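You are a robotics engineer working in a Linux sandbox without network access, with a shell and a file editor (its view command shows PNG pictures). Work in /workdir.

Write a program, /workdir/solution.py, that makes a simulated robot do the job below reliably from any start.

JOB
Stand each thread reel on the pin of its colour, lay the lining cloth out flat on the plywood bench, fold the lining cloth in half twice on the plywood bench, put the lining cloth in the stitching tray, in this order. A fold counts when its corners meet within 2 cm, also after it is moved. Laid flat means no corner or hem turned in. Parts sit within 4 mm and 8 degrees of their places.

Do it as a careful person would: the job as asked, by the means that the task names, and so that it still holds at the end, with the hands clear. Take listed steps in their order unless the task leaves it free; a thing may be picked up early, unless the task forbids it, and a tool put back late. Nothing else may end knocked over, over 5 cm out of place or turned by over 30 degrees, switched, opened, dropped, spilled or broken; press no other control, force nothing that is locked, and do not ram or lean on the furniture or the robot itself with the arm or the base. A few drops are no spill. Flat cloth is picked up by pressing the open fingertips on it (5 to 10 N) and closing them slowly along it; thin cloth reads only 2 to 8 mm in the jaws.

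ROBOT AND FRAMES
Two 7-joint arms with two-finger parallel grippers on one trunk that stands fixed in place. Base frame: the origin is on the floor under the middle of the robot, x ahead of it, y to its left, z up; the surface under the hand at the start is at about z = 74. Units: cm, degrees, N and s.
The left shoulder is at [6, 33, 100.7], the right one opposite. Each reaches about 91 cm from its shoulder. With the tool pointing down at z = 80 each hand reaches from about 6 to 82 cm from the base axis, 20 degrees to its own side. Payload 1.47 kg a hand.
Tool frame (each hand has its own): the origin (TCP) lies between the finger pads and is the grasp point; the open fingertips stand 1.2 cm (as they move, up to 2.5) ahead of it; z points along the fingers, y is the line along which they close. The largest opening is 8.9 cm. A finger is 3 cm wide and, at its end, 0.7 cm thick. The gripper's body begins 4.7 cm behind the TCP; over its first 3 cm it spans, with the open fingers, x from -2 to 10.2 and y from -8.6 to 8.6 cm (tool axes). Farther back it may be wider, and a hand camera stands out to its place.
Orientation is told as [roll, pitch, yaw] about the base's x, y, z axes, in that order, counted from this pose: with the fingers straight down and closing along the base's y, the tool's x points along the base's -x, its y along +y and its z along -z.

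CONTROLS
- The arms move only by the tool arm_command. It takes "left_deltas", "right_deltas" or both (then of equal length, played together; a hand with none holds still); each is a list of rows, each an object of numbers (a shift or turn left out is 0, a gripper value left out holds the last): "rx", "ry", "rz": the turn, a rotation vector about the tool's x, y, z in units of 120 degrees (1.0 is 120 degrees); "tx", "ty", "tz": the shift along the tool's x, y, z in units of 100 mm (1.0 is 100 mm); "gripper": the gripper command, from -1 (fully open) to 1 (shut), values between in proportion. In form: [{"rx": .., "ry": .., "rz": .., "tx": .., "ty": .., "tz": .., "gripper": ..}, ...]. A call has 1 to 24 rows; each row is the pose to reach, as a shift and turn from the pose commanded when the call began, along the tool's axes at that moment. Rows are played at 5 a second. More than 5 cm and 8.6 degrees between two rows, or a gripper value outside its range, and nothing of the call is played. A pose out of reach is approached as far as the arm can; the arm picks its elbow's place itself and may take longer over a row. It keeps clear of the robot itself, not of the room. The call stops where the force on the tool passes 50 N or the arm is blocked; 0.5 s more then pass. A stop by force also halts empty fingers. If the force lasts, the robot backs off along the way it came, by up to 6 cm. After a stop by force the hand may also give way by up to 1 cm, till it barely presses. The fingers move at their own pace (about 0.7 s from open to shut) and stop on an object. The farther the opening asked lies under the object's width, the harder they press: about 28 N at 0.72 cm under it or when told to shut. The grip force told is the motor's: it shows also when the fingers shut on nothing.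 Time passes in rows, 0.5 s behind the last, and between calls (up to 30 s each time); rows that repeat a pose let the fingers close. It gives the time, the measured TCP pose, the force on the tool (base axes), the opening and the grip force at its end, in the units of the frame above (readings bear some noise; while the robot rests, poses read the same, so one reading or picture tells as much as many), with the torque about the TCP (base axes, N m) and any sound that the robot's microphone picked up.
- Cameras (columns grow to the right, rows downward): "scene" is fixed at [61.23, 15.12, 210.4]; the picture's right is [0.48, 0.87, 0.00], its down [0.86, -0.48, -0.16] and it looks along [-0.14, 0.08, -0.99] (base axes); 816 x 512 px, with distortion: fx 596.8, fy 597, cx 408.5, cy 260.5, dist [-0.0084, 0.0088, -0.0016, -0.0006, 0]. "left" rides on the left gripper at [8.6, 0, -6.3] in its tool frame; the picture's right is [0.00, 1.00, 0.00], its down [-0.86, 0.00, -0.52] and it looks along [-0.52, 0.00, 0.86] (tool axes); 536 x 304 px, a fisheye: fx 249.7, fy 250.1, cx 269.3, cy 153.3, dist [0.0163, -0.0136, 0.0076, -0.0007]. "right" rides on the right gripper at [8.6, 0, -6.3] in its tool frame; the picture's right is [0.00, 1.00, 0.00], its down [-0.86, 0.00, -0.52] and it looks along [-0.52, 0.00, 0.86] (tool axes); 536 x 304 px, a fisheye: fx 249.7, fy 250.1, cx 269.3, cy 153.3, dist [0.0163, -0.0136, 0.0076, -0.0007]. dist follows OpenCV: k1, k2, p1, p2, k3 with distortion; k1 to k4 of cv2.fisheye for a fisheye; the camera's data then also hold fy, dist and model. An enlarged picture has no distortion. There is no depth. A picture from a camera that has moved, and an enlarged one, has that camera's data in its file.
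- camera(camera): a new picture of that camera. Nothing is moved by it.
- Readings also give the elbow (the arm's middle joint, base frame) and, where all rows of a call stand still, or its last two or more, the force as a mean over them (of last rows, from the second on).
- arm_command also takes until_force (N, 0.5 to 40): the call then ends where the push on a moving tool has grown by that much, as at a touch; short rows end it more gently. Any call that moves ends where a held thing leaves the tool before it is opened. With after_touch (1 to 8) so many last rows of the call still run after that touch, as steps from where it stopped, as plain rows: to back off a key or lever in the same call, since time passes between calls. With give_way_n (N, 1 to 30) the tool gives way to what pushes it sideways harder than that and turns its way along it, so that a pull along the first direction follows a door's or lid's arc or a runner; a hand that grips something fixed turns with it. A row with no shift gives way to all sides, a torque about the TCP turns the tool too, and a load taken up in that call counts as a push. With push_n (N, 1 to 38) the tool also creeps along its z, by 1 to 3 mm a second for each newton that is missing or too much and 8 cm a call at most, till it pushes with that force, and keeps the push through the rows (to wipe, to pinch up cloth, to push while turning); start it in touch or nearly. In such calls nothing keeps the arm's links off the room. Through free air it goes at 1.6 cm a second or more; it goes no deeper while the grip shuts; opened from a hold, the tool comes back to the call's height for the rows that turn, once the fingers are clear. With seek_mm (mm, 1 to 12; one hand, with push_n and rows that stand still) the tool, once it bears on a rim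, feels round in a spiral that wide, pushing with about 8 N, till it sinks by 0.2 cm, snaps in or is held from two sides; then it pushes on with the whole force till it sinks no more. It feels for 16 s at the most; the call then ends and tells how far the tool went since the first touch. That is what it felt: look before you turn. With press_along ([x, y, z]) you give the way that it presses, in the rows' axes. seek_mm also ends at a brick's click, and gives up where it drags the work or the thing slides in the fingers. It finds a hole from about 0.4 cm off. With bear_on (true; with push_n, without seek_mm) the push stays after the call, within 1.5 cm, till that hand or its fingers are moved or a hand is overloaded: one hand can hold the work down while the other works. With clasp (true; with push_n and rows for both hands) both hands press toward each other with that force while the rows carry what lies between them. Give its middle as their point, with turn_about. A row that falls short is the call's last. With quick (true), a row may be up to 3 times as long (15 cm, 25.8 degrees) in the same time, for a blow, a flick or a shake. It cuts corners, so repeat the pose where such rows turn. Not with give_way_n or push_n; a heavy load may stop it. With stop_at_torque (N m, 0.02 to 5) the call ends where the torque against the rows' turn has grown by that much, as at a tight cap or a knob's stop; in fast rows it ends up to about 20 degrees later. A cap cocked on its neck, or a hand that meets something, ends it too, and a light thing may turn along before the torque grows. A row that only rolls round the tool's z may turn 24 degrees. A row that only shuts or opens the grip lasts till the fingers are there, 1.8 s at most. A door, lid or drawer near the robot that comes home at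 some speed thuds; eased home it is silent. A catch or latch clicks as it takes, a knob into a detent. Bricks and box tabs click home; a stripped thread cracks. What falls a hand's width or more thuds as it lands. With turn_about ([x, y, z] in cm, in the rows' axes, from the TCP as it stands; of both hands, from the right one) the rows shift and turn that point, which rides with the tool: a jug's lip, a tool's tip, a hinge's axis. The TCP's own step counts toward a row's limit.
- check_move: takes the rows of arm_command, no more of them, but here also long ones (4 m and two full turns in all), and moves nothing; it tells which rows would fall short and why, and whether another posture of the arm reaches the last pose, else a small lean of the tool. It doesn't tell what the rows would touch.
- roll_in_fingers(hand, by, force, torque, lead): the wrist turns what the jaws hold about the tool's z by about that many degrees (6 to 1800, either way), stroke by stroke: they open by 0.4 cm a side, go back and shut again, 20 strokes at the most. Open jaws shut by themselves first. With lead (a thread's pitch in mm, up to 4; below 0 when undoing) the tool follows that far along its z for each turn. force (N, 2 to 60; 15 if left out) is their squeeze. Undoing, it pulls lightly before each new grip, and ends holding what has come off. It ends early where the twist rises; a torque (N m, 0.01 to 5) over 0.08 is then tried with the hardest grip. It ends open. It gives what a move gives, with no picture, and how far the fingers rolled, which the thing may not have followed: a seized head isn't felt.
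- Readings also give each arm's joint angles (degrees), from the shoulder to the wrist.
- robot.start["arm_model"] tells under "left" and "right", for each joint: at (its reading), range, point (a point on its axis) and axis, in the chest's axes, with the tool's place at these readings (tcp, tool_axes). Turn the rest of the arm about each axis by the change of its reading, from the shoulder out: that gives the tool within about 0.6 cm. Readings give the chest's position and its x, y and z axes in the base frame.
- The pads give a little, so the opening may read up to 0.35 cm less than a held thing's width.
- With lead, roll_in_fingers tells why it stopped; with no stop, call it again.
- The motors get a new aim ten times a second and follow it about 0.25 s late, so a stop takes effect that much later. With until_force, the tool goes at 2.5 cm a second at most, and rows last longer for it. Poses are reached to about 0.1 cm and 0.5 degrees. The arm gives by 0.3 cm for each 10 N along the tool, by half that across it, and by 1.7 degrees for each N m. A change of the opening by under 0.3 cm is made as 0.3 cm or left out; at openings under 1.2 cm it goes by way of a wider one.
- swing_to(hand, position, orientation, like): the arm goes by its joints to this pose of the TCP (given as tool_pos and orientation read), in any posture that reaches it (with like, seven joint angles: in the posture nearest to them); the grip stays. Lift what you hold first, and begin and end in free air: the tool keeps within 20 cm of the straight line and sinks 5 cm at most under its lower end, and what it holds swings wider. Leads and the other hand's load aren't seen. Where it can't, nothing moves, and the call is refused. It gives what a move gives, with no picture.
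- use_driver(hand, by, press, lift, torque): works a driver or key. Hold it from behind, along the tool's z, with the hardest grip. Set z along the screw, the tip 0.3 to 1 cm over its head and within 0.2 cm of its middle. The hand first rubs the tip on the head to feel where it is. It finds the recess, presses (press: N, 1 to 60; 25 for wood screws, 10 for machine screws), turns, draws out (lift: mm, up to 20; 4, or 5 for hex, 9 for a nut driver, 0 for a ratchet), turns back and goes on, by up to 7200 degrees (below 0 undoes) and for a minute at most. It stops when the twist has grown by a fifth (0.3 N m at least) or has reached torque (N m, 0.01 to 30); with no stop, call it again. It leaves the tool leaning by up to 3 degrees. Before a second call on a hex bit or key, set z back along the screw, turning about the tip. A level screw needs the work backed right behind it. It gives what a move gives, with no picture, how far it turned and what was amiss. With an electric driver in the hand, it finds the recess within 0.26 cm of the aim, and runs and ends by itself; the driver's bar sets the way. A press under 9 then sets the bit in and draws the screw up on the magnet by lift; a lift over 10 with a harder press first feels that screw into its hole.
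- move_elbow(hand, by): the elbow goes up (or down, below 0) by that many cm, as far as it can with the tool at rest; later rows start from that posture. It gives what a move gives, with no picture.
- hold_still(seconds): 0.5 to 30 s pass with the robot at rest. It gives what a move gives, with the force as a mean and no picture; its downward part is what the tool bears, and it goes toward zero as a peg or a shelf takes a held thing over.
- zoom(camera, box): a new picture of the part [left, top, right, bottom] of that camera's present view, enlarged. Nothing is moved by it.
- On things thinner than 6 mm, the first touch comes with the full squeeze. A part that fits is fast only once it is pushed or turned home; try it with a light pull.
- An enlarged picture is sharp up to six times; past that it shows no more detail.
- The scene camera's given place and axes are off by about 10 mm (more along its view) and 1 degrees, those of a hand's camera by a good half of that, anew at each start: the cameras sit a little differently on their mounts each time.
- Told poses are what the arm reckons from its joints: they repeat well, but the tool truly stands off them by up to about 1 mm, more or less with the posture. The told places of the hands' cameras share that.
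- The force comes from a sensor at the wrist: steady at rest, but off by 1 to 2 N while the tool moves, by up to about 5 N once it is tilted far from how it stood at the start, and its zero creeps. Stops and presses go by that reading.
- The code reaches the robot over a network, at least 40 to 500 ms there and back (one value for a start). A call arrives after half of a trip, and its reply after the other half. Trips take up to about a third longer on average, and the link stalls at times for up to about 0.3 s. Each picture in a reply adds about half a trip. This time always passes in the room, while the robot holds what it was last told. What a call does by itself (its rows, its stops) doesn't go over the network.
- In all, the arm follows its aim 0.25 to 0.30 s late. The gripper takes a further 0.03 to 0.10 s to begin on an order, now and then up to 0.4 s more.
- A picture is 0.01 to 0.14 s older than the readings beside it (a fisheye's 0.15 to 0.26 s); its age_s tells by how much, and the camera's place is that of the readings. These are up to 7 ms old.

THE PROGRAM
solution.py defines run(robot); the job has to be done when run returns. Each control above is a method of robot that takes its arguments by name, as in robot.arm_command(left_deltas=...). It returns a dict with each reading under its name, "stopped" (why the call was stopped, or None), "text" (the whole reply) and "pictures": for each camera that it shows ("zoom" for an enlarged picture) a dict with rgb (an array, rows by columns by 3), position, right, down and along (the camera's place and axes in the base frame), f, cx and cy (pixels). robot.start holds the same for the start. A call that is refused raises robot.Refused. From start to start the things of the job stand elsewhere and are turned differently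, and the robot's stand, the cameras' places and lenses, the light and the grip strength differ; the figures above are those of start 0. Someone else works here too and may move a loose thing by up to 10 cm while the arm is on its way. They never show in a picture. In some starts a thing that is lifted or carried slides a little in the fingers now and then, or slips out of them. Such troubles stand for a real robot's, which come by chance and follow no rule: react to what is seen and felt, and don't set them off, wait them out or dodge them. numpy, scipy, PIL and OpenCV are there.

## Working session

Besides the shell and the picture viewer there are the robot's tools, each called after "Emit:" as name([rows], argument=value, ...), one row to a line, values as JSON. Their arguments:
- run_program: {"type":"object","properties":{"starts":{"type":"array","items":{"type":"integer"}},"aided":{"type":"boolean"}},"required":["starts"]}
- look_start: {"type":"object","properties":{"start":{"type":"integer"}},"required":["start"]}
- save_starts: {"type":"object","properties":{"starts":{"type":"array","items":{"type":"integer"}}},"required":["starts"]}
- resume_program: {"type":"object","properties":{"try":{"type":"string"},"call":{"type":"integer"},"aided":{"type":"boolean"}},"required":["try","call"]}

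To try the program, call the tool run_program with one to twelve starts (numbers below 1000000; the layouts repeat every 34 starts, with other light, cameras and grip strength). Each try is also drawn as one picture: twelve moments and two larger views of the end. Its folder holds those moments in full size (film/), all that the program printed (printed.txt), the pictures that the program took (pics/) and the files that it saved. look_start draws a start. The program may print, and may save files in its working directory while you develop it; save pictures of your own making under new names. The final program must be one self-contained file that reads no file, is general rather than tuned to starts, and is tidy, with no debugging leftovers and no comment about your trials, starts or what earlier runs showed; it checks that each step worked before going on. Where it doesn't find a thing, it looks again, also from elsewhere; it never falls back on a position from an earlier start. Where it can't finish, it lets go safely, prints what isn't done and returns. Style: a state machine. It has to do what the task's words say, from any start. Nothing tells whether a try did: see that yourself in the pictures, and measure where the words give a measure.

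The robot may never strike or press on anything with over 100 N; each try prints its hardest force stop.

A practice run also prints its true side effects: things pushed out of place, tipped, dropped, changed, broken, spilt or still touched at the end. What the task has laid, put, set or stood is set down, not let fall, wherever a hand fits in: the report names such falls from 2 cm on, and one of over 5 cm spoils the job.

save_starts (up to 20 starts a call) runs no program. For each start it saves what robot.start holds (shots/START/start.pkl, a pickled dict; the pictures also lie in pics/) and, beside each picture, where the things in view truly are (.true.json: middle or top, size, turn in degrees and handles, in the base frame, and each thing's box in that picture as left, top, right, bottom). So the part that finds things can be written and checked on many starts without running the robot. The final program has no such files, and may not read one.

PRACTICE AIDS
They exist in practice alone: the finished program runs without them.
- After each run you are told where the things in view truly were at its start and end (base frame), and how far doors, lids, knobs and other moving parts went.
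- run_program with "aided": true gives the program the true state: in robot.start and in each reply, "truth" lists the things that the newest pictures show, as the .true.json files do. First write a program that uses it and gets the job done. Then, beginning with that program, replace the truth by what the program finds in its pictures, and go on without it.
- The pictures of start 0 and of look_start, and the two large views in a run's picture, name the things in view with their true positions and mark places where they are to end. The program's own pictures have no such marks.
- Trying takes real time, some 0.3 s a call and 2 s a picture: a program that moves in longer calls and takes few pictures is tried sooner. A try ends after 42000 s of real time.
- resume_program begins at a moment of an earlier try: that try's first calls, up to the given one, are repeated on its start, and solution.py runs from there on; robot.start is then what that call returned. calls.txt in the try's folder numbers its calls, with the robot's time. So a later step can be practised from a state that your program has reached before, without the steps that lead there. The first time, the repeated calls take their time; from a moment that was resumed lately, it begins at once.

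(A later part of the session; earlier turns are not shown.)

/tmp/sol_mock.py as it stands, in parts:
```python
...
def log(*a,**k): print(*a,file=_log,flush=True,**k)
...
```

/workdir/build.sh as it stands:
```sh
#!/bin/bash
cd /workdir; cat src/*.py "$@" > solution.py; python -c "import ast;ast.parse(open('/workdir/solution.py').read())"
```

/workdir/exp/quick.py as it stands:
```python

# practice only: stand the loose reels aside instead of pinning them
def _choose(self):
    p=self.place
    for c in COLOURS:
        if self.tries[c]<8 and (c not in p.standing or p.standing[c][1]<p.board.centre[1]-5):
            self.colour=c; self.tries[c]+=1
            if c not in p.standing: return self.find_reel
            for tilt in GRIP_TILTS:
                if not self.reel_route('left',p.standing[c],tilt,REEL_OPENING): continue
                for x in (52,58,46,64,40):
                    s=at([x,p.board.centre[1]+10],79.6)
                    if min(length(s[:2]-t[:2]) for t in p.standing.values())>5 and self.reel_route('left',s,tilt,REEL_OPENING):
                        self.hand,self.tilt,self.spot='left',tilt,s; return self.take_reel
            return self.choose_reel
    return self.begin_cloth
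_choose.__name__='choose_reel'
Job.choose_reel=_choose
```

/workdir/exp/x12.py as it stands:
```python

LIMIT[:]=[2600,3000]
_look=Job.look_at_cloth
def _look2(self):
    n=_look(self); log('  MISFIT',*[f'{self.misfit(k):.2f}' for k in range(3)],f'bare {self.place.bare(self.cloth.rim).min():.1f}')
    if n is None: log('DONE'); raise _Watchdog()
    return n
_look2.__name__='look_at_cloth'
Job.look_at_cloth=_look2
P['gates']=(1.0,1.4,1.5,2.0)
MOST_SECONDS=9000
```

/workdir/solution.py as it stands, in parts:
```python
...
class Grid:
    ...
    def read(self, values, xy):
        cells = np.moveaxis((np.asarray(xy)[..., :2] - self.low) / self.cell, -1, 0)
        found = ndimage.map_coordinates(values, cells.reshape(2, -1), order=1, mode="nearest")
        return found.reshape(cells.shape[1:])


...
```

```bash
cd /workdir; ./build.sh exp/dbg.py exp/quick.py exp/x12.py; python -c "import ast;ast.parse(open('solution.py').read())"; tail -5 solution.py; cat dev/seq.py; cat dev/folds.py
```

```text
    return n
_look2.__name__='look_at_cloth'
Job.look_at_cloth=_look2
P['gates']=(1.0,1.4,1.5,2.0)
MOST_SECONDS=9000
import sys,re,glob
for d in sorted(glob.glob(f'/workdir/runs/{sys.argv[1]}_start*'),key=lambda d:int(d.split('start')[-1])):
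    o=[];on=0
    for l in open(d+'/log.txt'):
        if l.startswith('STATE begin_cloth') or l.startswith('MOMENT'): on=1
        if not on: continue
        if l.startswith('STATE'):
            n=l.split()[1]
            if n not in('look_at_cloth','begin_cloth'): o.append({'relay_cloth':'R','lift_cloth':'Li','lay_cloth':'La','fold_once':'F1','fold_again':'F2','drag_to_tray':'D','draw_back':'B','recover_cloth':'rec'}.get(n,n))
        elif l.startswith('  LOOK'):
            m=re.search(r'#(\d+) area (\d+) .*uneven (\S+) folds (\S+)',l); o.append(f'[#{m[1]} {m[2]} u{m[3]}'+('' if m[4]=='None' else ' f'+m[4])+']')
        elif l.startswith(('SETBACK','CRASH')): o.append('!'+l.strip()[8:40])
    print(d.split('start')[-1],' '.join(o).replace('R Li La','L').replace('Li La','L'))
import sys,re,glob,numpy as np,itertools
def spread(C,n):
    D=np.linalg.norm(C[:,None,:]-C[None],axis=2)
    return min(max(D[0,1],D[2,3]),max(D[0,3],D[1,2])) if n=='F1' else D.max()
for run in sys.argv[1].split(','):
  for d in sorted(glob.glob(f'/workdir/runs/{run}_start*'),key=lambda d:int(d.split('start')[-1])):
    kind=None;o=[]
    for l in open(d+'/log.txt'):
        if l.startswith('STATE') and 'look' not in l and 'recover' not in l:
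            kind={'fold_once':'F1','fold_again':'F2','fold_over':'F2','fold_hanging':'F1','drag_to_tray':'D'}.get(l.split()[1]); ev=[]
        if kind and l.startswith('  PINCH'):
            m=re.search(r'PINCH (\w).* in (\S+) .* lean \[(.*?)\] -> w (\S+)',l); ev.append(f'w{m[4]}' if kind=='F1' else f'{m[1]} in{m[2]} l{np.linalg.norm(np.array(m[3].split(),float)):.0f} w{m[4]}')
        if kind and l.startswith('  TRAIL'): ev.append('d'+l.split()[4]+'/'+l.split()[6])
        if kind and l.startswith('SETBACK'): ev.append('!'+l[8:28])
        if kind and l.startswith('  LOOK'):
            m=re.search(r'#(\d+) area (\d+) .*uneven (\S+) folds (\S+) stuck \d+ (.*)',l); t=eval(m[5])
            o.append(f"{kind}#{m[1]} {' '.join(ev)} {m[2]} u{m[3]} S{spread(np.array(t[1]),kind) if t else -1:.1f}"); kind=None
    if o: print(d.split('start')[-1],' | '.join(o))
```

Emit:
run_program(starts=[37,65,5,32,34,18,27,12,23,30,9,49], aided=true)

```text
start 37: the program ran to its end; ended at 517 s after 239 calls; force stops 0; side effects: none; picture: runs/074_start37/film.png
truly, at the start (base frame, cm): stitching tray middle [56.2, -29.0, 76.7], turned 22.0 degrees; thread reel middle [29.5, 23.7, 76.8], turned 135.0 degrees; thread reel middle [64.6, 22.4, 76.8], turned -96.0 degrees; thread reel middle [39.1, 39.3, 77.7], turned -90.0 degrees; thread reel middle [45.3, 39.3, 77.7], turned -90.0 degrees; thread reel middle [36.3, 47.6, 76.8], turned -124.0 degrees; lining cloth middle [44.7, 10.7, 76.1], its own corners [[48.8, 16.4, 74.1], [55.4, 6.2, 74.1], [41.4, 0.8, 74.4], [31.6, 22.2, 74.1]], 30% lying open; plywood bench top [59.5, 0.7, 74.0], turned -90.0 degrees; stitching tray top [57.5, -32.2, 74.5], turned 22.0 degrees; reel board middle [39.1,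 39.3, 74.4], turned -90.0 degrees
truly, at the end (base frame, cm): stitching tray middle [56.2, -29.0, 76.7], turned 22.0 degrees; thread reel middle [57.9, 49.4, 76.8], turned -5.0 degrees; thread reel middle [52.0, 49.6, 76.8], turned -65.0 degrees; thread reel middle [39.1, 39.3, 77.7], turned -90.0 degrees; thread reel middle [45.3, 39.3, 77.7], turned -90.0 degrees; thread reel middle [36.3, 47.6, 76.8], turned -124.0 degrees; lining cloth middle [58.4, -31.2, 75.2], its own corners [[71.8, -35.1, 74.7], [59.2, -30.0, 75.4], [71.2, -36.7, 75.5], [71.0, -36.9, 74.7]], 26% lying open; plywood bench top [59.5, 0.7, 74.0], turned -90.0 degrees; stitching tray top [57.5, -32.2, 74.5], turned 22.0 degrees; reel board middle [39.1, 39.3, 74.4], turned -90.0 degrees
WATCHDOG

start 65: the program ran to its end; ended at 1106 s after 489 calls; force stops 0; side effects: none; picture: runs/074_start65/film.png
truly, at the start (base frame, cm): stitching tray middle [55.9, -36.2, 76.7], turned 103.0 degrees; thread reel middle [44.3, 14.7, 76.8], turned -171.0 degrees; thread reel middle [51.2, 42.8, 76.8], turned 75.0 degrees; thread reel middle [43.3, 31.6, 77.7], turned -94.0 degrees; thread reel middle [49.5, 31.1, 77.7], turned -94.0 degrees; thread reel middle [56.7, 16.0, 76.8], turned -50.0 degrees; lining cloth middle [49.7, 0.9, 76.2], its own corners [[54.1, 6.2, 74.0], [60.5, -3.6, 74.1], [49.1, -9.6, 74.3], [39.0, 10.1, 74.1]], 28% lying open; plywood bench top [64.5, -9.3, 74.0], turned -90.0 degrees; stitching tray top [59.3, -35.4, 74.5], turned 103.0 degrees; reel board middle [43.3, 31.6, 74.4], turned -94.0 degrees
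truly, at the end (base frame, cm): stitching tray middle [55.9, -36.2, 76.7], turned 103.0 degrees; thread reel middle [63.9, 42.1, 76.8], turned -58.0 degrees; thread reel middle [51.2, 42.8, 76.8], turned 75.0 degrees; thread reel middle [43.3, 31.6, 77.7], turned -94.0 degrees; thread reel middle [49.5, 31.1, 77.7], turned -94.0 degrees; thread reel middle [57.9, 42.0, 76.8], turned 138.0 degrees; lining cloth middle [50.3, 5.0, 74.1], its own corners [[28.9, -14.2, 74.1], [28.4, 23.5, 74.3], [71.4, 24.0, 75.0], [71.0, -11.8, 75.1]], 100% lying open; plywood bench top [64.5, -9.3, 74.0], turned -90.0 degrees; stitching tray top [59.3, -35.4, 74.5], turned 103.0 degrees; reel board middle [43.3, 31.6, 74.4], turned -94.0 degrees
WATCHDOG

start 5: the program ran to its end; ended at 1084 s after 440 calls; force stops 0; side effects: lining is still touched; picture: runs/074_start5/film.png
truly, at the start (base frame, cm): stitching tray middle [68.5, -28.2, 76.7], turned 44.0 degrees; thread reel middle [35.5, 30.8, 76.8], turned 74.0 degrees; thread reel middle [36.1, 47.2, 76.8], turned -54.0 degrees; thread reel middle [39.4, 39.8, 77.7], turned -88.0 degrees; thread reel middle [45.6, 40.0, 77.7], turned -88.0 degrees; thread reel middle [61.4, 52.7, 76.8], turned -126.0 degrees; lining cloth middle [45.8, 9.6, 76.3], its own corners [[49.3, 15.0, 74.0], [56.6, 4.3, 74.1], [45.1, 0.0, 74.1], [36.5, 19.4, 74.1]], 27% lying open; plywood bench top [59.5, 0.7, 74.0], turned -90.0 degrees; stitching tray top [70.9, -30.7, 74.5], turned 44.0 degrees; reel board middle [39.4, 39.8, 74.4], turned -88.0 degrees
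truly, at the end (base frame, cm): stitching tray middle [68.5, -28.2, 76.7], turned 44.0 degrees; thread reel middle [52.0, 50.5, 76.8], turned -15.0 degrees; thread reel middle [36.1, 47.2, 76.8], turned -54.0 degrees; thread reel middle [39.4, 39.8, 77.7], turned -88.0 degrees; thread reel middle [45.6, 40.0, 77.7], turned -88.0 degrees; thread reel middle [61.4, 52.7, 76.8], turned -126.0 degrees; lining cloth middle [36.5, 5.4, 74.2], its own corners [[28.0, 24.5, 74.1], [26.5, -12.4, 74.4], [26.3, -13.1, 74.6], [27.8, 24.0, 74.2]], 48% lying open; plywood bench top [59.5, 0.7, 74.0], turned -90.0 degrees; stitching tray top [70.9, -30.7, 74.5], turned 44.0 degrees; reel board middle [39.4, 39.8, 74.4], turned -88.0 degrees
WATCHDOG

start 32: the program ran to its end; ended at 482 s after 203 calls; force stops 0; side effects: none; picture: runs/074_start32/film.png
truly, at the start (base frame, cm): stitching tray middle [53.0, -10.6, 76.7], turned 7.0 degrees; thread reel middle [38.1, 61.0, 76.8], turned -121.0 degrees; thread reel middle [36.0, 69.9, 76.8], turned 132.0 degrees; thread reel middle [47.3, 54.0, 77.7], turned -86.0 degrees; thread reel middle [53.5, 54.4, 77.7], turned -86.0 degrees; thread reel middle [64.6, 64.7, 76.8], turned -42.0 degrees; lining cloth middle [45.6, 24.1, 76.3], its own corners [[49.5, 28.9, 74.1], [55.7, 19.3, 74.1], [38.7, 12.8, 74.1], [34.6, 36.5, 74.1]], 29% lying open; plywood bench top [64.5, 15.7, 74.0], turned -90.0 degrees; stitching tray top [53.5, -14.0, 74.5], turned 7.0 degrees; reel board middle [47.3, 54.0, 74.4], turned -86.0 degrees
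truly, at the end (base frame, cm): stitching tray middle [53.0, -10.6, 76.7], turned 7.0 degrees; thread reel middle [38.1, 61.0, 76.8], turned -121.0 degrees; thread reel middle [36.0, 69.9, 76.8], turned 132.0 degrees; thread reel middle [47.4, 50.3, 77.7], turned -77.0 degrees; thread reel middle [53.5, 51.7, 77.7], turned -77.0 degrees; thread reel middle [64.6, 64.7, 76.8], turned -42.0 degrees; lining cloth middle [52.5, -13.2, 74.8], its own corners [[63.4, -21.5, 74.7], [55.1, -14.8, 74.9], [63.1, -21.3, 75.7], [62.9, -22.3, 74.7]], 26% lying open; plywood bench top [64.5, 15.7, 74.0], turned -90.0 degrees; stitching tray top [53.5, -14.0, 74.5], turned 7.0 degrees; reel board middle [47.4, 50.3, 74.4], turned -77.0 degrees
WATCHDOG

start 34: the program ran to its end; ended at 893 s after 336 calls; force stops 0; side effects: none; picture: runs/074_start34/film.png
truly, at the start (base frame, cm): stitching tray middle [53.3, 0.9, 76.7], turned -153.0 degrees; thread reel middle [54.4, 77.3, 76.8], turned -40.0 degrees; thread reel middle [28.7, 57.0, 76.8], turned -42.0 degrees; thread reel middle [39.6, 68.0, 77.7], turned -96.0 degrees; thread reel middle [45.8, 67.3, 77.7], turned -96.0 degrees; thread reel middle [29.0, 50.9, 76.8], turned 16.0 degrees; lining cloth middle [47.6, 37.5, 76.3], its own corners [[54.3, 44.1, 74.9], [58.1, 34.4, 74.6], [41.0, 28.4, 74.1], [37.5, 48.6, 74.1]], 26% lying open; plywood bench top [59.5, 30.7, 74.0], turned -90.0 degrees; stitching tray top [51.8, 4.0, 74.5], turned -153.0 degrees; reel board middle [39.6, 68.0, 74.4], turned -96.0 degrees
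truly, at the end (base frame, cm): stitching tray middle [53.3, 0.9, 76.7], turned -153.0 degrees; thread reel middle [54.4, 77.3, 76.8], turned -40.0 degrees; thread reel middle [40.1, 78.1, 76.8], turned -50.0 degrees; thread reel middle [39.6, 68.0, 77.7], turned -96.0 degrees; thread reel middle [45.8, 67.3, 77.7], turned -96.0 degrees; thread reel middle [46.0, 78.0, 76.8], turned 12.0 degrees; lining cloth middle [48.6, 41.2, 74.3], its own corners [[27.9, 60.0, 74.1], [64.1, 63.8, 75.2], [66.8, 26.8, 75.2], [37.0, 24.3, 74.1]], 91% lying open; plywood bench top [59.5, 30.7, 74.0], turned -90.0 degrees; stitching tray top [51.7, 4.0, 74.5], turned -153.0 degrees; reel board middle [39.6, 68.0, 74.4], turned -96.0 degrees
WATCHDOG

start 18: the program ran to its end; ended at 890 s after 383 calls; force stops 0; side effects: lining is still touched; picture: runs/074_start18/film.png
truly, at the start (base frame, cm): stitching tray middle [63.0, -32.4, 76.7], turned 63.0 degrees; thread reel middle [65.7, 44.2, 76.8], turned 161.0 degrees; thread reel middle [74.5, 21.3, 76.8], turned -153.0 degrees; thread reel middle [46.4, 32.8, 77.7], turned -87.0 degrees; thread reel middle [52.6, 33.1, 77.7], turned -87.0 degrees; thread reel middle [32.4, 41.5, 76.8], turned 93.0 degrees; lining cloth middle [48.5, 6.9, 76.3], its own corners [[52.6, 10.3, 74.2], [58.0, 1.7, 74.9], [42.6, -6.4, 74.1], [35.9, 17.3, 74.0]], 27% lying open; plywood bench top [64.5, -4.2, 74.0], turned -90.0 degrees; stitching tray top [66.2, -34.0, 74.5], turned 63.0 degrees; reel board middle [46.4, 32.8, 74.4], turned -87.0 degrees
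truly, at the end (base frame, cm): stitching tray middle [63.0, -32.4, 76.7], turned 63.0 degrees; thread reel middle [65.7, 44.2, 76.8], turned 161.0 degrees; thread reel middle [52.0, 43.0, 76.8], turned -131.0 degrees; thread reel middle [48.0, 31.4, 77.7], turned -79.0 degrees; thread reel middle [54.1, 32.5, 77.7], turned -79.0 degrees; thread reel middle [32.4, 41.5, 76.8], turned 93.0 degrees; lining cloth middle [56.5, 9.8, 75.3], its own corners [[77.9, -6.9, 74.1], [73.6, 26.5, 75.2], [40.4, 19.0, 82.6], [40.8, -6.4, 80.4]], 77% lying open; plywood bench top [64.5, -4.2, 74.0], turned -90.0 degrees; stitching tray top [66.2, -34.0, 74.5], turned 63.0 degrees; reel board middle [48.0, 31.6, 74.4], turned -79.0 degrees
WATCHDOG

start 27: the program ran to its end; ended at 939 s after 373 calls; force stops 0; side effects: lining is still touched; picture: runs/074_start27/film.png
truly, at the start (base frame, cm): stitching tray middle [54.3, -25.5, 76.7], turned 89.0 degrees; thread reel middle [73.7, 18.9, 76.8], turned 48.0 degrees; thread reel middle [53.7, 38.5, 77.7], turned -91.0 degrees; thread reel middle [42.4, 36.6, 77.7], turned -89.0 degrees; thread reel middle [48.6, 36.7, 77.7], turned -89.0 degrees; thread reel middle [41.0, 18.2, 76.8], turned 39.0 degrees; lining cloth middle [51.2, 4.2, 76.5], its own corners [[57.8, 8.7, 74.1], [61.4, 0.6, 74.1], [49.0, -6.3, 74.1], [39.9, 9.8, 74.1]], 25% lying open; plywood bench top [64.5, -4.3, 74.0], turned -90.0 degrees; stitching tray top [57.8, -25.6, 74.5], turned 89.0 degrees; reel board middle [42.4, 36.6, 74.4], turned -89.0 degrees
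truly, at the end (base frame, cm): stitching tray middle [54.3, -25.5, 76.7], turned 89.0 degrees; thread reel middle [63.8, 46.4, 76.8], turned 73.0 degrees; thread reel middle [53.7, 38.5, 77.7], turned -91.0 degrees; thread reel middle [42.4, 36.6, 77.7], turned -89.0 degrees; thread reel middle [48.6, 36.7, 77.7], turned -89.0 degrees; thread reel middle [57.8, 46.4, 76.8], turned 82.0 degrees; lining cloth middle [50.9, 11.7, 105.7], its own corners [[51.8, -7.0, 123.7], [52.0, -3.1, 88.1], [52.9, 22.4, 88.7], [52.1, 28.1, 120.8]], 19% lying open; plywood bench top [64.5, -4.3, 74.0], turned -90.0 degrees; stitching tray top [57.8, -25.6, 74.5], turned 89.0 degrees
WATCHDOG

start 12: the program ran to its end; ended at 1084 s after 416 calls; force stops 0; side effects: lining is still touched; picture: runs/074_start12/film.png
truly, at the start (base frame, cm): stitching tray middle [72.5, -31.7, 76.7], turned 169.0 degrees; thread reel middle [52.7, 17.9, 76.8], turned 156.0 degrees; thread reel middle [46.8, 21.6, 76.8], turned 67.0 degrees; thread reel middle [42.5, 38.3, 77.7], turned -102.0 degrees; thread reel middle [48.5, 37.0, 77.7], turned -102.0 degrees; thread reel middle [36.3, 42.1, 77.7], turned -136.0 degrees; lining cloth middle [50.1, -1.8, 76.1], its own corners [[54.4, 3.2, 74.1], [59.9, -4.1, 77.0], [45.2, -12.0, 74.0], [39.7, 7.4, 74.1]], 28% lying open; plywood bench top [64.5, -4.2, 74.0], turned -90.0 degrees; stitching tray top [73.2, -28.3, 74.5], turned 169.0 degrees; reel board middle [42.5, 38.3, 74.4], turned -102.0 degrees
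truly, at the end (base frame, cm): stitching tray middle [72.5, -31.7, 76.7], turned 169.0 degrees; thread reel middle [57.9, 48.0, 76.8], turned -35.0 degrees; thread reel middle [52.2, 48.0, 76.8], turned 144.0 degrees; thread reel middle [42.5, 38.3, 77.7], turned -102.0 degrees; thread reel middle [48.5, 37.0, 77.7], turned -102.0 degrees; thread reel middle [36.3, 42.1, 77.7], turned -136.0 degrees; lining cloth middle [43.4, 9.0, 74.5], its own corners [[24.9, 27.2, 75.5], [25.1, -7.1, 75.5], [62.4, -9.3, 75.6], [64.7, 24.2, 75.8]], 90% lying open; plywood bench top [64.5, -4.2, 74.0], turned -90.0 degrees; stitching tray top [73.2, -28.3, 74.5], turned 169.0 degrees; reel board middle [42.5, 38.3, 74.4], turned -102.0 degrees
WATCHDOG

start 23: the program ran to its end; ended at 1096 s after 500 calls; force stops 0; side effects: lining is still touched; picture: runs/074_start23/film.png
truly, at the start (base frame, cm): stitching tray middle [47.6, -37.9, 76.7], turned 155.0 degrees; thread reel middle [36.5, 14.1, 76.8], turned 87.0 degrees; thread reel middle [39.1, 41.6, 76.8], turned -109.0 degrees; thread reel middle [37.5, 28.8, 77.7], turned -84.0 degrees; thread reel middle [43.7, 29.4, 77.7], turned -84.0 degrees; thread reel middle [29.3, 10.7, 76.8], turned -163.0 degrees; lining cloth middle [50.7, -0.7, 76.5], its own corners [[53.3, 4.3, 74.1], [61.0, -3.1, 77.4], [48.3, -11.1, 74.1], [40.4, 6.6, 74.1]], 23% lying open; plywood bench top [59.5, -9.3, 74.0], turned -90.0 degrees; stitching tray top [49.1, -34.8, 74.5], turned 155.0 degrees; reel board middle [37.5, 28.8, 74.4], turned -84.0 degrees
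truly, at the end (base frame, cm): stitching tray middle [47.6, -37.9, 76.7], turned 155.0 degrees; thread reel middle [63.8, 39.0, 76.8], turned 119.0 degrees; thread reel middle [39.1, 41.6, 76.8], turned -109.0 degrees; thread reel middle [37.5, 28.8, 77.7], turned -84.0 degrees; thread reel middle [43.7, 29.4, 77.7], turned -84.0 degrees; thread reel middle [58.1, 39.0, 76.8], turned -107.0 degrees; lining cloth middle [52.3, 5.1, 74.7], its own corners [[74.7, -12.3, 74.9], [72.5, 24.6, 74.5], [34.1, 22.2, 80.0], [36.1, -12.2, 79.6]], 92% lying open; plywood bench top [59.5, -9.3, 74.0], turned -90.0 degrees; stitching tray top [49.1, -34.8, 74.5], turned 155.0 degrees; reel board middle [37.5, 28.8, 74.4], turned -84.0 degrees
WATCHDOG

start 30: the program ran to its end; ended at 1005 s after 448 calls; force stops 0; side effects: lining is still touched; picture: runs/074_start30/film.png
truly, at the start (base frame, cm): stitching tray middle [54.4, -21.7, 76.7], turned 174.0 degrees; thread reel middle [24.0, 47.5, 77.7], turned 20.0 degrees; thread reel middle [39.7, 29.6, 76.8], turned 126.0 degrees; thread reel middle [38.3, 45.4, 77.7], turned -88.0 degrees; thread reel middle [44.5, 45.7, 77.7], turned -88.0 degrees; thread reel middle [64.7, 39.3, 76.8], turned -76.0 degrees; lining cloth middle [45.4, 11.6, 76.1], its own corners [[51.4, 17.8, 74.1], [56.0, 7.3, 74.1], [42.2, 0.1, 74.1], [33.3, 22.3, 74.1]], 28% lying open; plywood bench top [59.5, 5.7, 74.0], turned -90.0 degrees; stitching tray top [54.7, -18.2, 74.5], turned 174.0 degrees; reel board middle [38.3, 45.4, 74.4], turned -88.0 degrees
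truly, at the end (base frame, cm): stitching tray middle [54.4, -21.7, 76.7], turned 174.0 degrees; thread reel middle [24.0, 47.5, 77.7], turned 20.0 degrees; thread reel middle [58.1, 55.0, 76.8], turned 154.0 degrees; thread reel middle [38.3, 45.4, 77.7], turned -88.0 degrees; thread reel middle [44.5, 45.7, 77.7], turned -88.0 degrees; thread reel middle [52.0, 55.0, 76.8], turned -56.0 degrees; lining cloth middle [57.3, 18.0, 112.5], its own corners [[57.6, 2.9, 121.6], [56.5, 2.6, 124.5], [57.0, 36.4, 125.0], [63.4, 22.6, 93.8]], 22% lying open; plywood bench top [59.5, 5.7, 74.0], turned -90.0 degrees; stitching tray top [54.7, -18.2, 74.5], turned 174.0 degrees
WATCHDOG

start 9: the program ran to its end; ended at 875 s after 326 calls; force stops 0; side effects: none; picture: runs/074_start9/film.png
truly, at the start (base frame, cm): stitching tray middle [55.5, -36.1, 76.7], turned 106.0 degrees; thread reel middle [40.3, 48.7, 76.8], turned 136.0 degrees; thread reel middle [60.4, 38.8, 76.8], turned 157.0 degrees; thread reel middle [43.8, 34.9, 77.7], turned -94.0 degrees; thread reel middle [50.0, 34.4, 77.7], turned -94.0 degrees; thread reel middle [37.8, 26.0, 76.8], turned 85.0 degrees; lining cloth middle [52.6, 5.1, 76.2], its own corners [[56.8, 11.5, 74.1], [63.7, 3.3, 74.8], [47.3, -6.2, 74.1], [41.2, 14.5, 74.1]], 27% lying open; plywood bench top [64.5, -4.3, 74.0], turned -90.0 degrees; stitching tray top [58.9, -35.1, 74.5], turned 106.0 degrees; reel board middle [43.8, 34.9, 74.4], turned -94.0 degrees
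truly, at the end (base frame, cm): stitching tray middle [55.6, -36.1, 76.7], turned 106.0 degrees; thread reel middle [40.3, 48.7, 76.8], turned 136.0 degrees; thread reel middle [60.4, 38.8, 76.8], turned 157.0 degrees; thread reel middle [43.8, 34.9, 77.7], turned -94.0 degrees; thread reel middle [50.0, 34.4, 77.7], turned -94.0 degrees; thread reel middle [58.0, 45.5, 76.8], turned 111.0 degrees; lining cloth middle [36.9, 6.4, 74.5], its own corners [[43.7, -15.4, 75.0], [44.1, -12.6, 75.1], [46.5, 28.3, 74.1], [41.4, 23.8, 74.1]], 50% lying open; plywood bench top [64.5, -4.3, 74.0], turned -90.0 degrees; stitching tray top [58.9, -35.1, 74.5], turned 106.0 degrees; reel board middle [43.8, 34.9, 74.4], turned -94.0 degrees
WATCHDOG

start 49: the program crashed; ended at 317 s after 153 calls; force stops 0; side effects: none; picture: runs/074_start49/film.png
truly, at the start (base frame, cm): stitching tray middle [50.8, -33.0, 76.7], turned -87.0 degrees; thread reel middle [32.4, 17.8, 76.8], turned 32.0 degrees; thread reel middle [46.3, 15.1, 76.8], turned -138.0 degrees; thread reel middle [38.5, 31.4, 77.7], turned -89.0 degrees; thread reel middle [44.6, 31.6, 77.7], turned -89.0 degrees; thread reel middle [25.2, 23.5, 76.8], turned -121.0 degrees; lining cloth middle [45.4, -3.4, 76.1], its own corners [[51.3, 2.8, 74.1], [56.0, -7.7, 74.1], [42.2, -14.9, 74.1], [33.3, 7.3, 74.1]], 28% lying open; plywood bench top [59.5, -9.3, 74.0], turned -90.0 degrees; stitching tray top [47.3, -33.2, 74.5], turned -87.0 degrees; reel board middle [38.4, 31.4, 74.4], turned -89.0 degrees
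truly, at the end (base frame, cm): stitching tray middle [50.8, -33.0, 76.7], turned -87.0 degrees; thread reel middle [63.9, 41.1, 76.8], turned 67.0 degrees; thread reel middle [58.1, 41.1, 76.8], turned -105.0 degrees; thread reel middle [38.5, 31.4, 77.7], turned -89.0 degrees; thread reel middle [44.6, 31.6, 77.7], turned -89.0 degrees; thread reel middle [52.0, 41.2, 76.8], turned 85.0 degrees; lining cloth middle [39.2, 4.7, 74.1], its own corners [[32.3, 27.1, 74.8], [30.8, 26.3, 74.1], [30.2, -17.1, 74.1], [30.4, -15.7, 74.3]], 51% lying open; plywood bench top [59.5, -9.3, 74.0], turned -90.0 degrees; stitching tray top [47.3, -33.2, 74.5], turned -87.0 degrees; reel board middle [38.4, 31.4, 74.4], turned -89.0 degrees
Traceback (most recent call last):
  File "solution.py", line 2507, in run
    try: _run(robot)
         ~~~~^^^^^^^
  File "solution.py", line 2427, in run
    Job(robot).run()
    ~~~~~~~~~~~~~~^^
  File "solution.py", line 2400, in run
    state = self.enter(state)
  File "solution.py", line 2475, in _entered
    try: nxt=_enter(self,state)
             ~~~~~~^^^^^^^^^^^^
  File "solution.py", line 2412, in enter
    return state()
  File "solution.py", line 2255, in fold_again
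    routes = next(filter(None, (self.over_routes(corners, k) for k in ends)), None)
  File "solution.py", line 2255, in <genexpr>
    routes = next(filter(None, (self.over_routes(corners, k) for k in ends)), None)
                                ~~~~~~~~~~~~~~~~^^^^^^^^^^^^
  File "solution.py", line 2236, in over_routes
    (end, inward), (other_end, back) = side_of(corners, k), side_of(corners, k - 2)
                                                            ~~~~~~~^^^^^^^^^^^^^^^^
  File "solution.py", line 1767, in side_of
    return side_middles(corners)[k], across(unit(corners[k - 3] - corners[k]))
                                                 ~~~~~~~^^^^^^^
IndexError: index -5 is out of bounds for axis 0 with size 4
```

```bash
cd /workdir; cat > dev/seq.py <<'E'
import sys,re,glob,numpy as np
N={'lift_cloth':'Li','lay_cloth':'La','fold_once':'F1','fold_again':'F2','draw_back':'B','recover_cloth':'rec','pat_corners':'pat','square_up':'sq','push_to_edge':'P','put_in_tray':'T'}
def spread(C,n):
    D=np.linalg.norm(C[:,None,:]-C[None],axis=2)
    return min(max(D[0,1],D[2,3]),max(D[0,3],D[1,2])) if n==1 else D.max()
for d in sorted(glob.glob(f'/workdir/runs/{sys.argv[1]}_start*'),key=lambda d:int(d.split('start')[-1])):
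    if len(sys.argv)>2 and d.split('start')[-1] not in sys.argv[2:]: continue
    o=[];on=0;look=None
    for l in open(d+'/log.txt'):
        if l.startswith('STATE begin_cloth') or l.startswith('MOMENT'): on=1
        if not on: continue
        if l.startswith('STATE'):
            n=l.split()[1]
            if n not in('look_at_cloth','begin_cloth'): o.append(N.get(n,n))
        elif l.startswith('  MISFIT'): mis=[float(v) for v in l.split()[1:4]]
        elif l.startswith('  PINCH') and o and o[-1][:2] in('F1','F2','T') : o[-1]+=' w'+l.split()[-1]
        elif l.startswith('  LOOK'):
            m=re.search(r'#(\d+) area (\d+) .*uneven (\S+) folds (\S+) stuck \d+ (.*)',l); t=eval(m[5]); a=int(m[2]); k=0 if a>1000 else 1 if a>620 else 2
            s=f'[#{m[1]} {a}'+(f' m{mis[k]:.1f}' if mis[k]<5 else '')
            if t and mis[k]<5 and k: s+=f' S{spread(np.array(t[1]),k):.1f}'
            o.append(s+']')
        elif l.startswith(('SETBACK','CRASH')): o.append('!'+l.strip()[8:40])
        elif l.startswith('DONE'): o.append('DONE')
    print(d.split('start')[-1],' '.join(o).replace('Li La','L'))
E
python dev/seq.py 074 | cut -c1-900
```

```text
5 [#41 408] L [#59 1148] L [#78 1377 m4.9] B [#89 1569] L [#109 1345] B !stopped in row 3 (left hand): th rec [#121 1324] L [#141 1551 m2.9] B [#154 1610 m0.8] pat [#186 1612 m0.8] F1 w0.19 w0.19 [#203 812 m0.4 S0.7] F2 w0.56 [#216 389 m1.1 S7.0] sq [#225 390 m1.3 S7.2] P [#235 335 m4.2 S1.4] L [#258 511] L [#278 535] L [#297 729] L [#319 1590 m1.8] pat [#354 1594 m1.2] L [#372 1568 m1.6] B [#385 1621 m0.7] pat [#417 1621 m0.6] F1 w0.19 w0.19 [#434 818 m1.1 S0.8] F2 w0.59
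9 [#36 414] L [#55 917] L [#73 1565 m1.0] pat [#106 1572 m0.8] F1 w0.2 w0.24 [#122 795 m0.6 S0.8] F2 w0.4 [#135 394 m0.8 S7.2] sq [#144 392 m0.8 S7.2] P [#153 390 m0.5 S7.2] P T w0.73 [#167 309] L [#186 459] L [#206 436] L [#224 586] L [#242 656] L [#260 704] L [#278 770 m3.4 S3.5] L [#296 802 m3.0 S3.4] L [#314 826 m2.8 S3.3] L
12 [#52 429] L [#71 1125] L [#89 1570 m1.0] pat [#113 1574 m0.9] L [#131 1524 m2.9] B !stopped in row 3 (left hand): th rec [#144 1550 m3.9] L [#163 1555 m1.9] pat [#200 1575 m1.1] L [#226 1588 m0.8] pat [#263 1604 m0.4] F1 w0.21 w0.21 [#280 816 m0.5 S0.5] F2 w0.69 [#293 414 m0.6 S1.0] sq [#302 408 m0.4 S0.7] P [#312 407 m0.4 S0.7] P [#321 344 m3.3 S0.7] L [#342 378] L [#361 762] L [#383 1041] L [#403 1522 m3.2] L
18 [#32 425] L [#51 1558 m3.3] L [#71 1527 m2.9] B [#83 1582 m1.3] pat [#110 1583 m1.3] L [#129 1569 m2.2] B !stopped in row 3 (left hand): th rec [#142 1595 m0.7] pat [#177 1604 m0.7] F1 w0.2 w0.2 [#193 813 m0.8 S0.7] F2 w0.24 [#205 775 m1.3 S1.2] F2 w0.6 [#218 385 m1.3 S13.0] sq [#220 385 m1.3 S13.0] P [#229 387 m1.5 S14.0] P T w0.4 [#244 408 m2.3 S11.8] L [#259 315] L [#277 358] L [#295 829] L [#313 919] L [#337 1475 m3.3] L [#356 1295] B !stopped in row 3 (left hand): th rec [#369 1290] L
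23 [#54 353] L [#72 1528 m2.3] L [#91 1503 m2.8] B [#102 1584 m1.5] pat [#129 1586 m1.6] L [#149 1566 m1.1] B [#160 1619 m0.8] pat [#188 1620 m0.7] L [#207 1610 m1.4] pat [#242 1613 m1.6] L [#263 1492 m3.7] B [#275 1603 m1.6] pat [#301 1604 m1.6] L [#321 1562 m3.0] B [#334 1629 m0.6] pat [#368 1629 m0.6] F1 w0.2 w0.2 [#385 821 m0.9 S0.7] F2 w0.26 [#397 779 m1.8 S0.7] L [#415 826 m2.2 S2.8] L [#435 817 m2.4 S2.9] L [#454 816 m3.1 S4.1] L [#472 809 m2.2 S3.8] L [#489 617] L
27 [#44 390] L [#62 1024] L [#82 998] L [#97 646] L [#112 416] L [#127 687] L [#147 949] L [#168 1187] L [#187 1535 m2.0] B [#201 1611 m0.5] pat [#239 1612 m0.4] F1 w0.19 w0.19 [#256 819 m1.1 S0.6] F2 w0.35 [#269 421 m1.0 S2.1] sq [#271 421 m1.0 S2.1] P [#280 386 m2.5 S2.0] L [#299 534] L [#318 942] L [#333 525] L [#353 1421 m4.5] B [#365 1467 m3.0] Li
30 [#43 435] L [#62 1491 m3.1] L [#84 1545 m2.0] pat [#116 1598 m1.3] L [#136 1514 m3.7] B [#150 1612 m1.9] pat [#183 1617 m1.3] L [#203 1513 m2.9] B [#217 1601 m0.9] pat [#243 1602 m0.9] F1 w0.2 w0.2 [#259 819 m1.8 S2.2] L [#278 746 m2.3 S4.8] L [#298 757 m2.4 S7.9] Li !stopped in row 3 (right hand): t rec [#314 713 m3.6 S6.8] Li !stopped in row 4 (left hand): th rec [#327 717 m3.2 S6.9] L [#347 762 m1.4 S6.9] L [#367 770 m2.3 S2.8] L [#387 760 m1.5 S2.2] L [#407 777 m1.2 S2.3] Li !stopped in row 4 (left hand): th rec [#420 773 m1.8 S2.4] L [#438 860] Li
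32 [#23 442] L [#43 1300] L [#64 1378] B !stopped in row 3 (left hand): th rec [#77 1436] L [#97 1503 m4.4] B [#111 1607 m0.4] pat [#145 1608 m0.4] F1 w0.18 w0.18 [#164 811 m0.5 S0.4] F2 w0.41 [#177 410 m0.5 S1.4] sq [#179 410 m0.5 S1.4] P [#188 409 m0.7 S1.4] P T w0.44 DONE
34 [#42 399] L [#63 962] L [#83 1007] L [#103 1030] L [#125 915] L [#145 1240] L [#166 1278] L [#187 1272] L [#207 1401] L [#227 1330] L [#247 1519 m2.7] L !no clear way for the left arm rec !no clear way for the left arm rec !no clear way for the left arm rec !no clear way for the left arm rec !no clear way for the left arm rec !no clear way for the left arm rec !no clear way for the left arm rec !no clear way for the left arm rec !no clear way for the left arm rec !no clear way for the left arm rec !no clear way for the left arm rec !no clear way for the left arm rec !no clear way for the left arm rec !no clear way for the left arm rec !no clear way for the left arm rec !no clear way for the left arm rec !no clear way for the left arm rec !no clear way for the left arm rec !no clear way for the left arm rec !no clear way for the left arm rec !no clear way for the left arm rec !no clear
37 [#101 463] L [#125 1240] L [#144 1609 m0.5] pat [#175 1616 m0.4] F1 w0.21 w0.21 [#192 820 m0.9 S0.5] F2 w0.48 [#205 419 m0.9 S1.3] sq [#214 410 m0.5 S1.0] P [#223 413 m0.8 S0.9] P T w0.71 DONE
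49 [#65 423] L [#82 1187] L [#100 1587 m1.1] pat [#137 1598 m0.8] F1 w0.22 w0.22 [#153 822 m1.3 S1.8] F2 !aceback (most recent call last):
65 [#95 428] L [#114 1431] L [#133 1589 m1.0] pat [#170 1604 m0.4] F1 w0.2 w0.23 [#187 803 m1.2 S2.1] F2 w0.2 [#201 778 m1.0 S2.6] F2 w1.44 [#214 545] L [#232 1054] L [#251 1123] B [#261 1386 m5.0] L [#280 1576 m0.7] pat [#316 1579 m0.9] F1 w0.2 w0.59 [#333 799 m0.7 S1.1] F2 w0.4 [#347 403 m0.4 S7.1] sq [#356 398 m0.6 S6.8] P [#365 397 m0.6 S6.6] P [#374 398 m0.4 S5.9] P [#383 398 m0.6 S5.6] P [#392 398 m0.8 S5.8] P T w0.4 [#406 425 m2.9 S16.9] L [#425 604] L [#443 762] L [#462 1521 m2.3] L [#481 1560 m1.4] B
```

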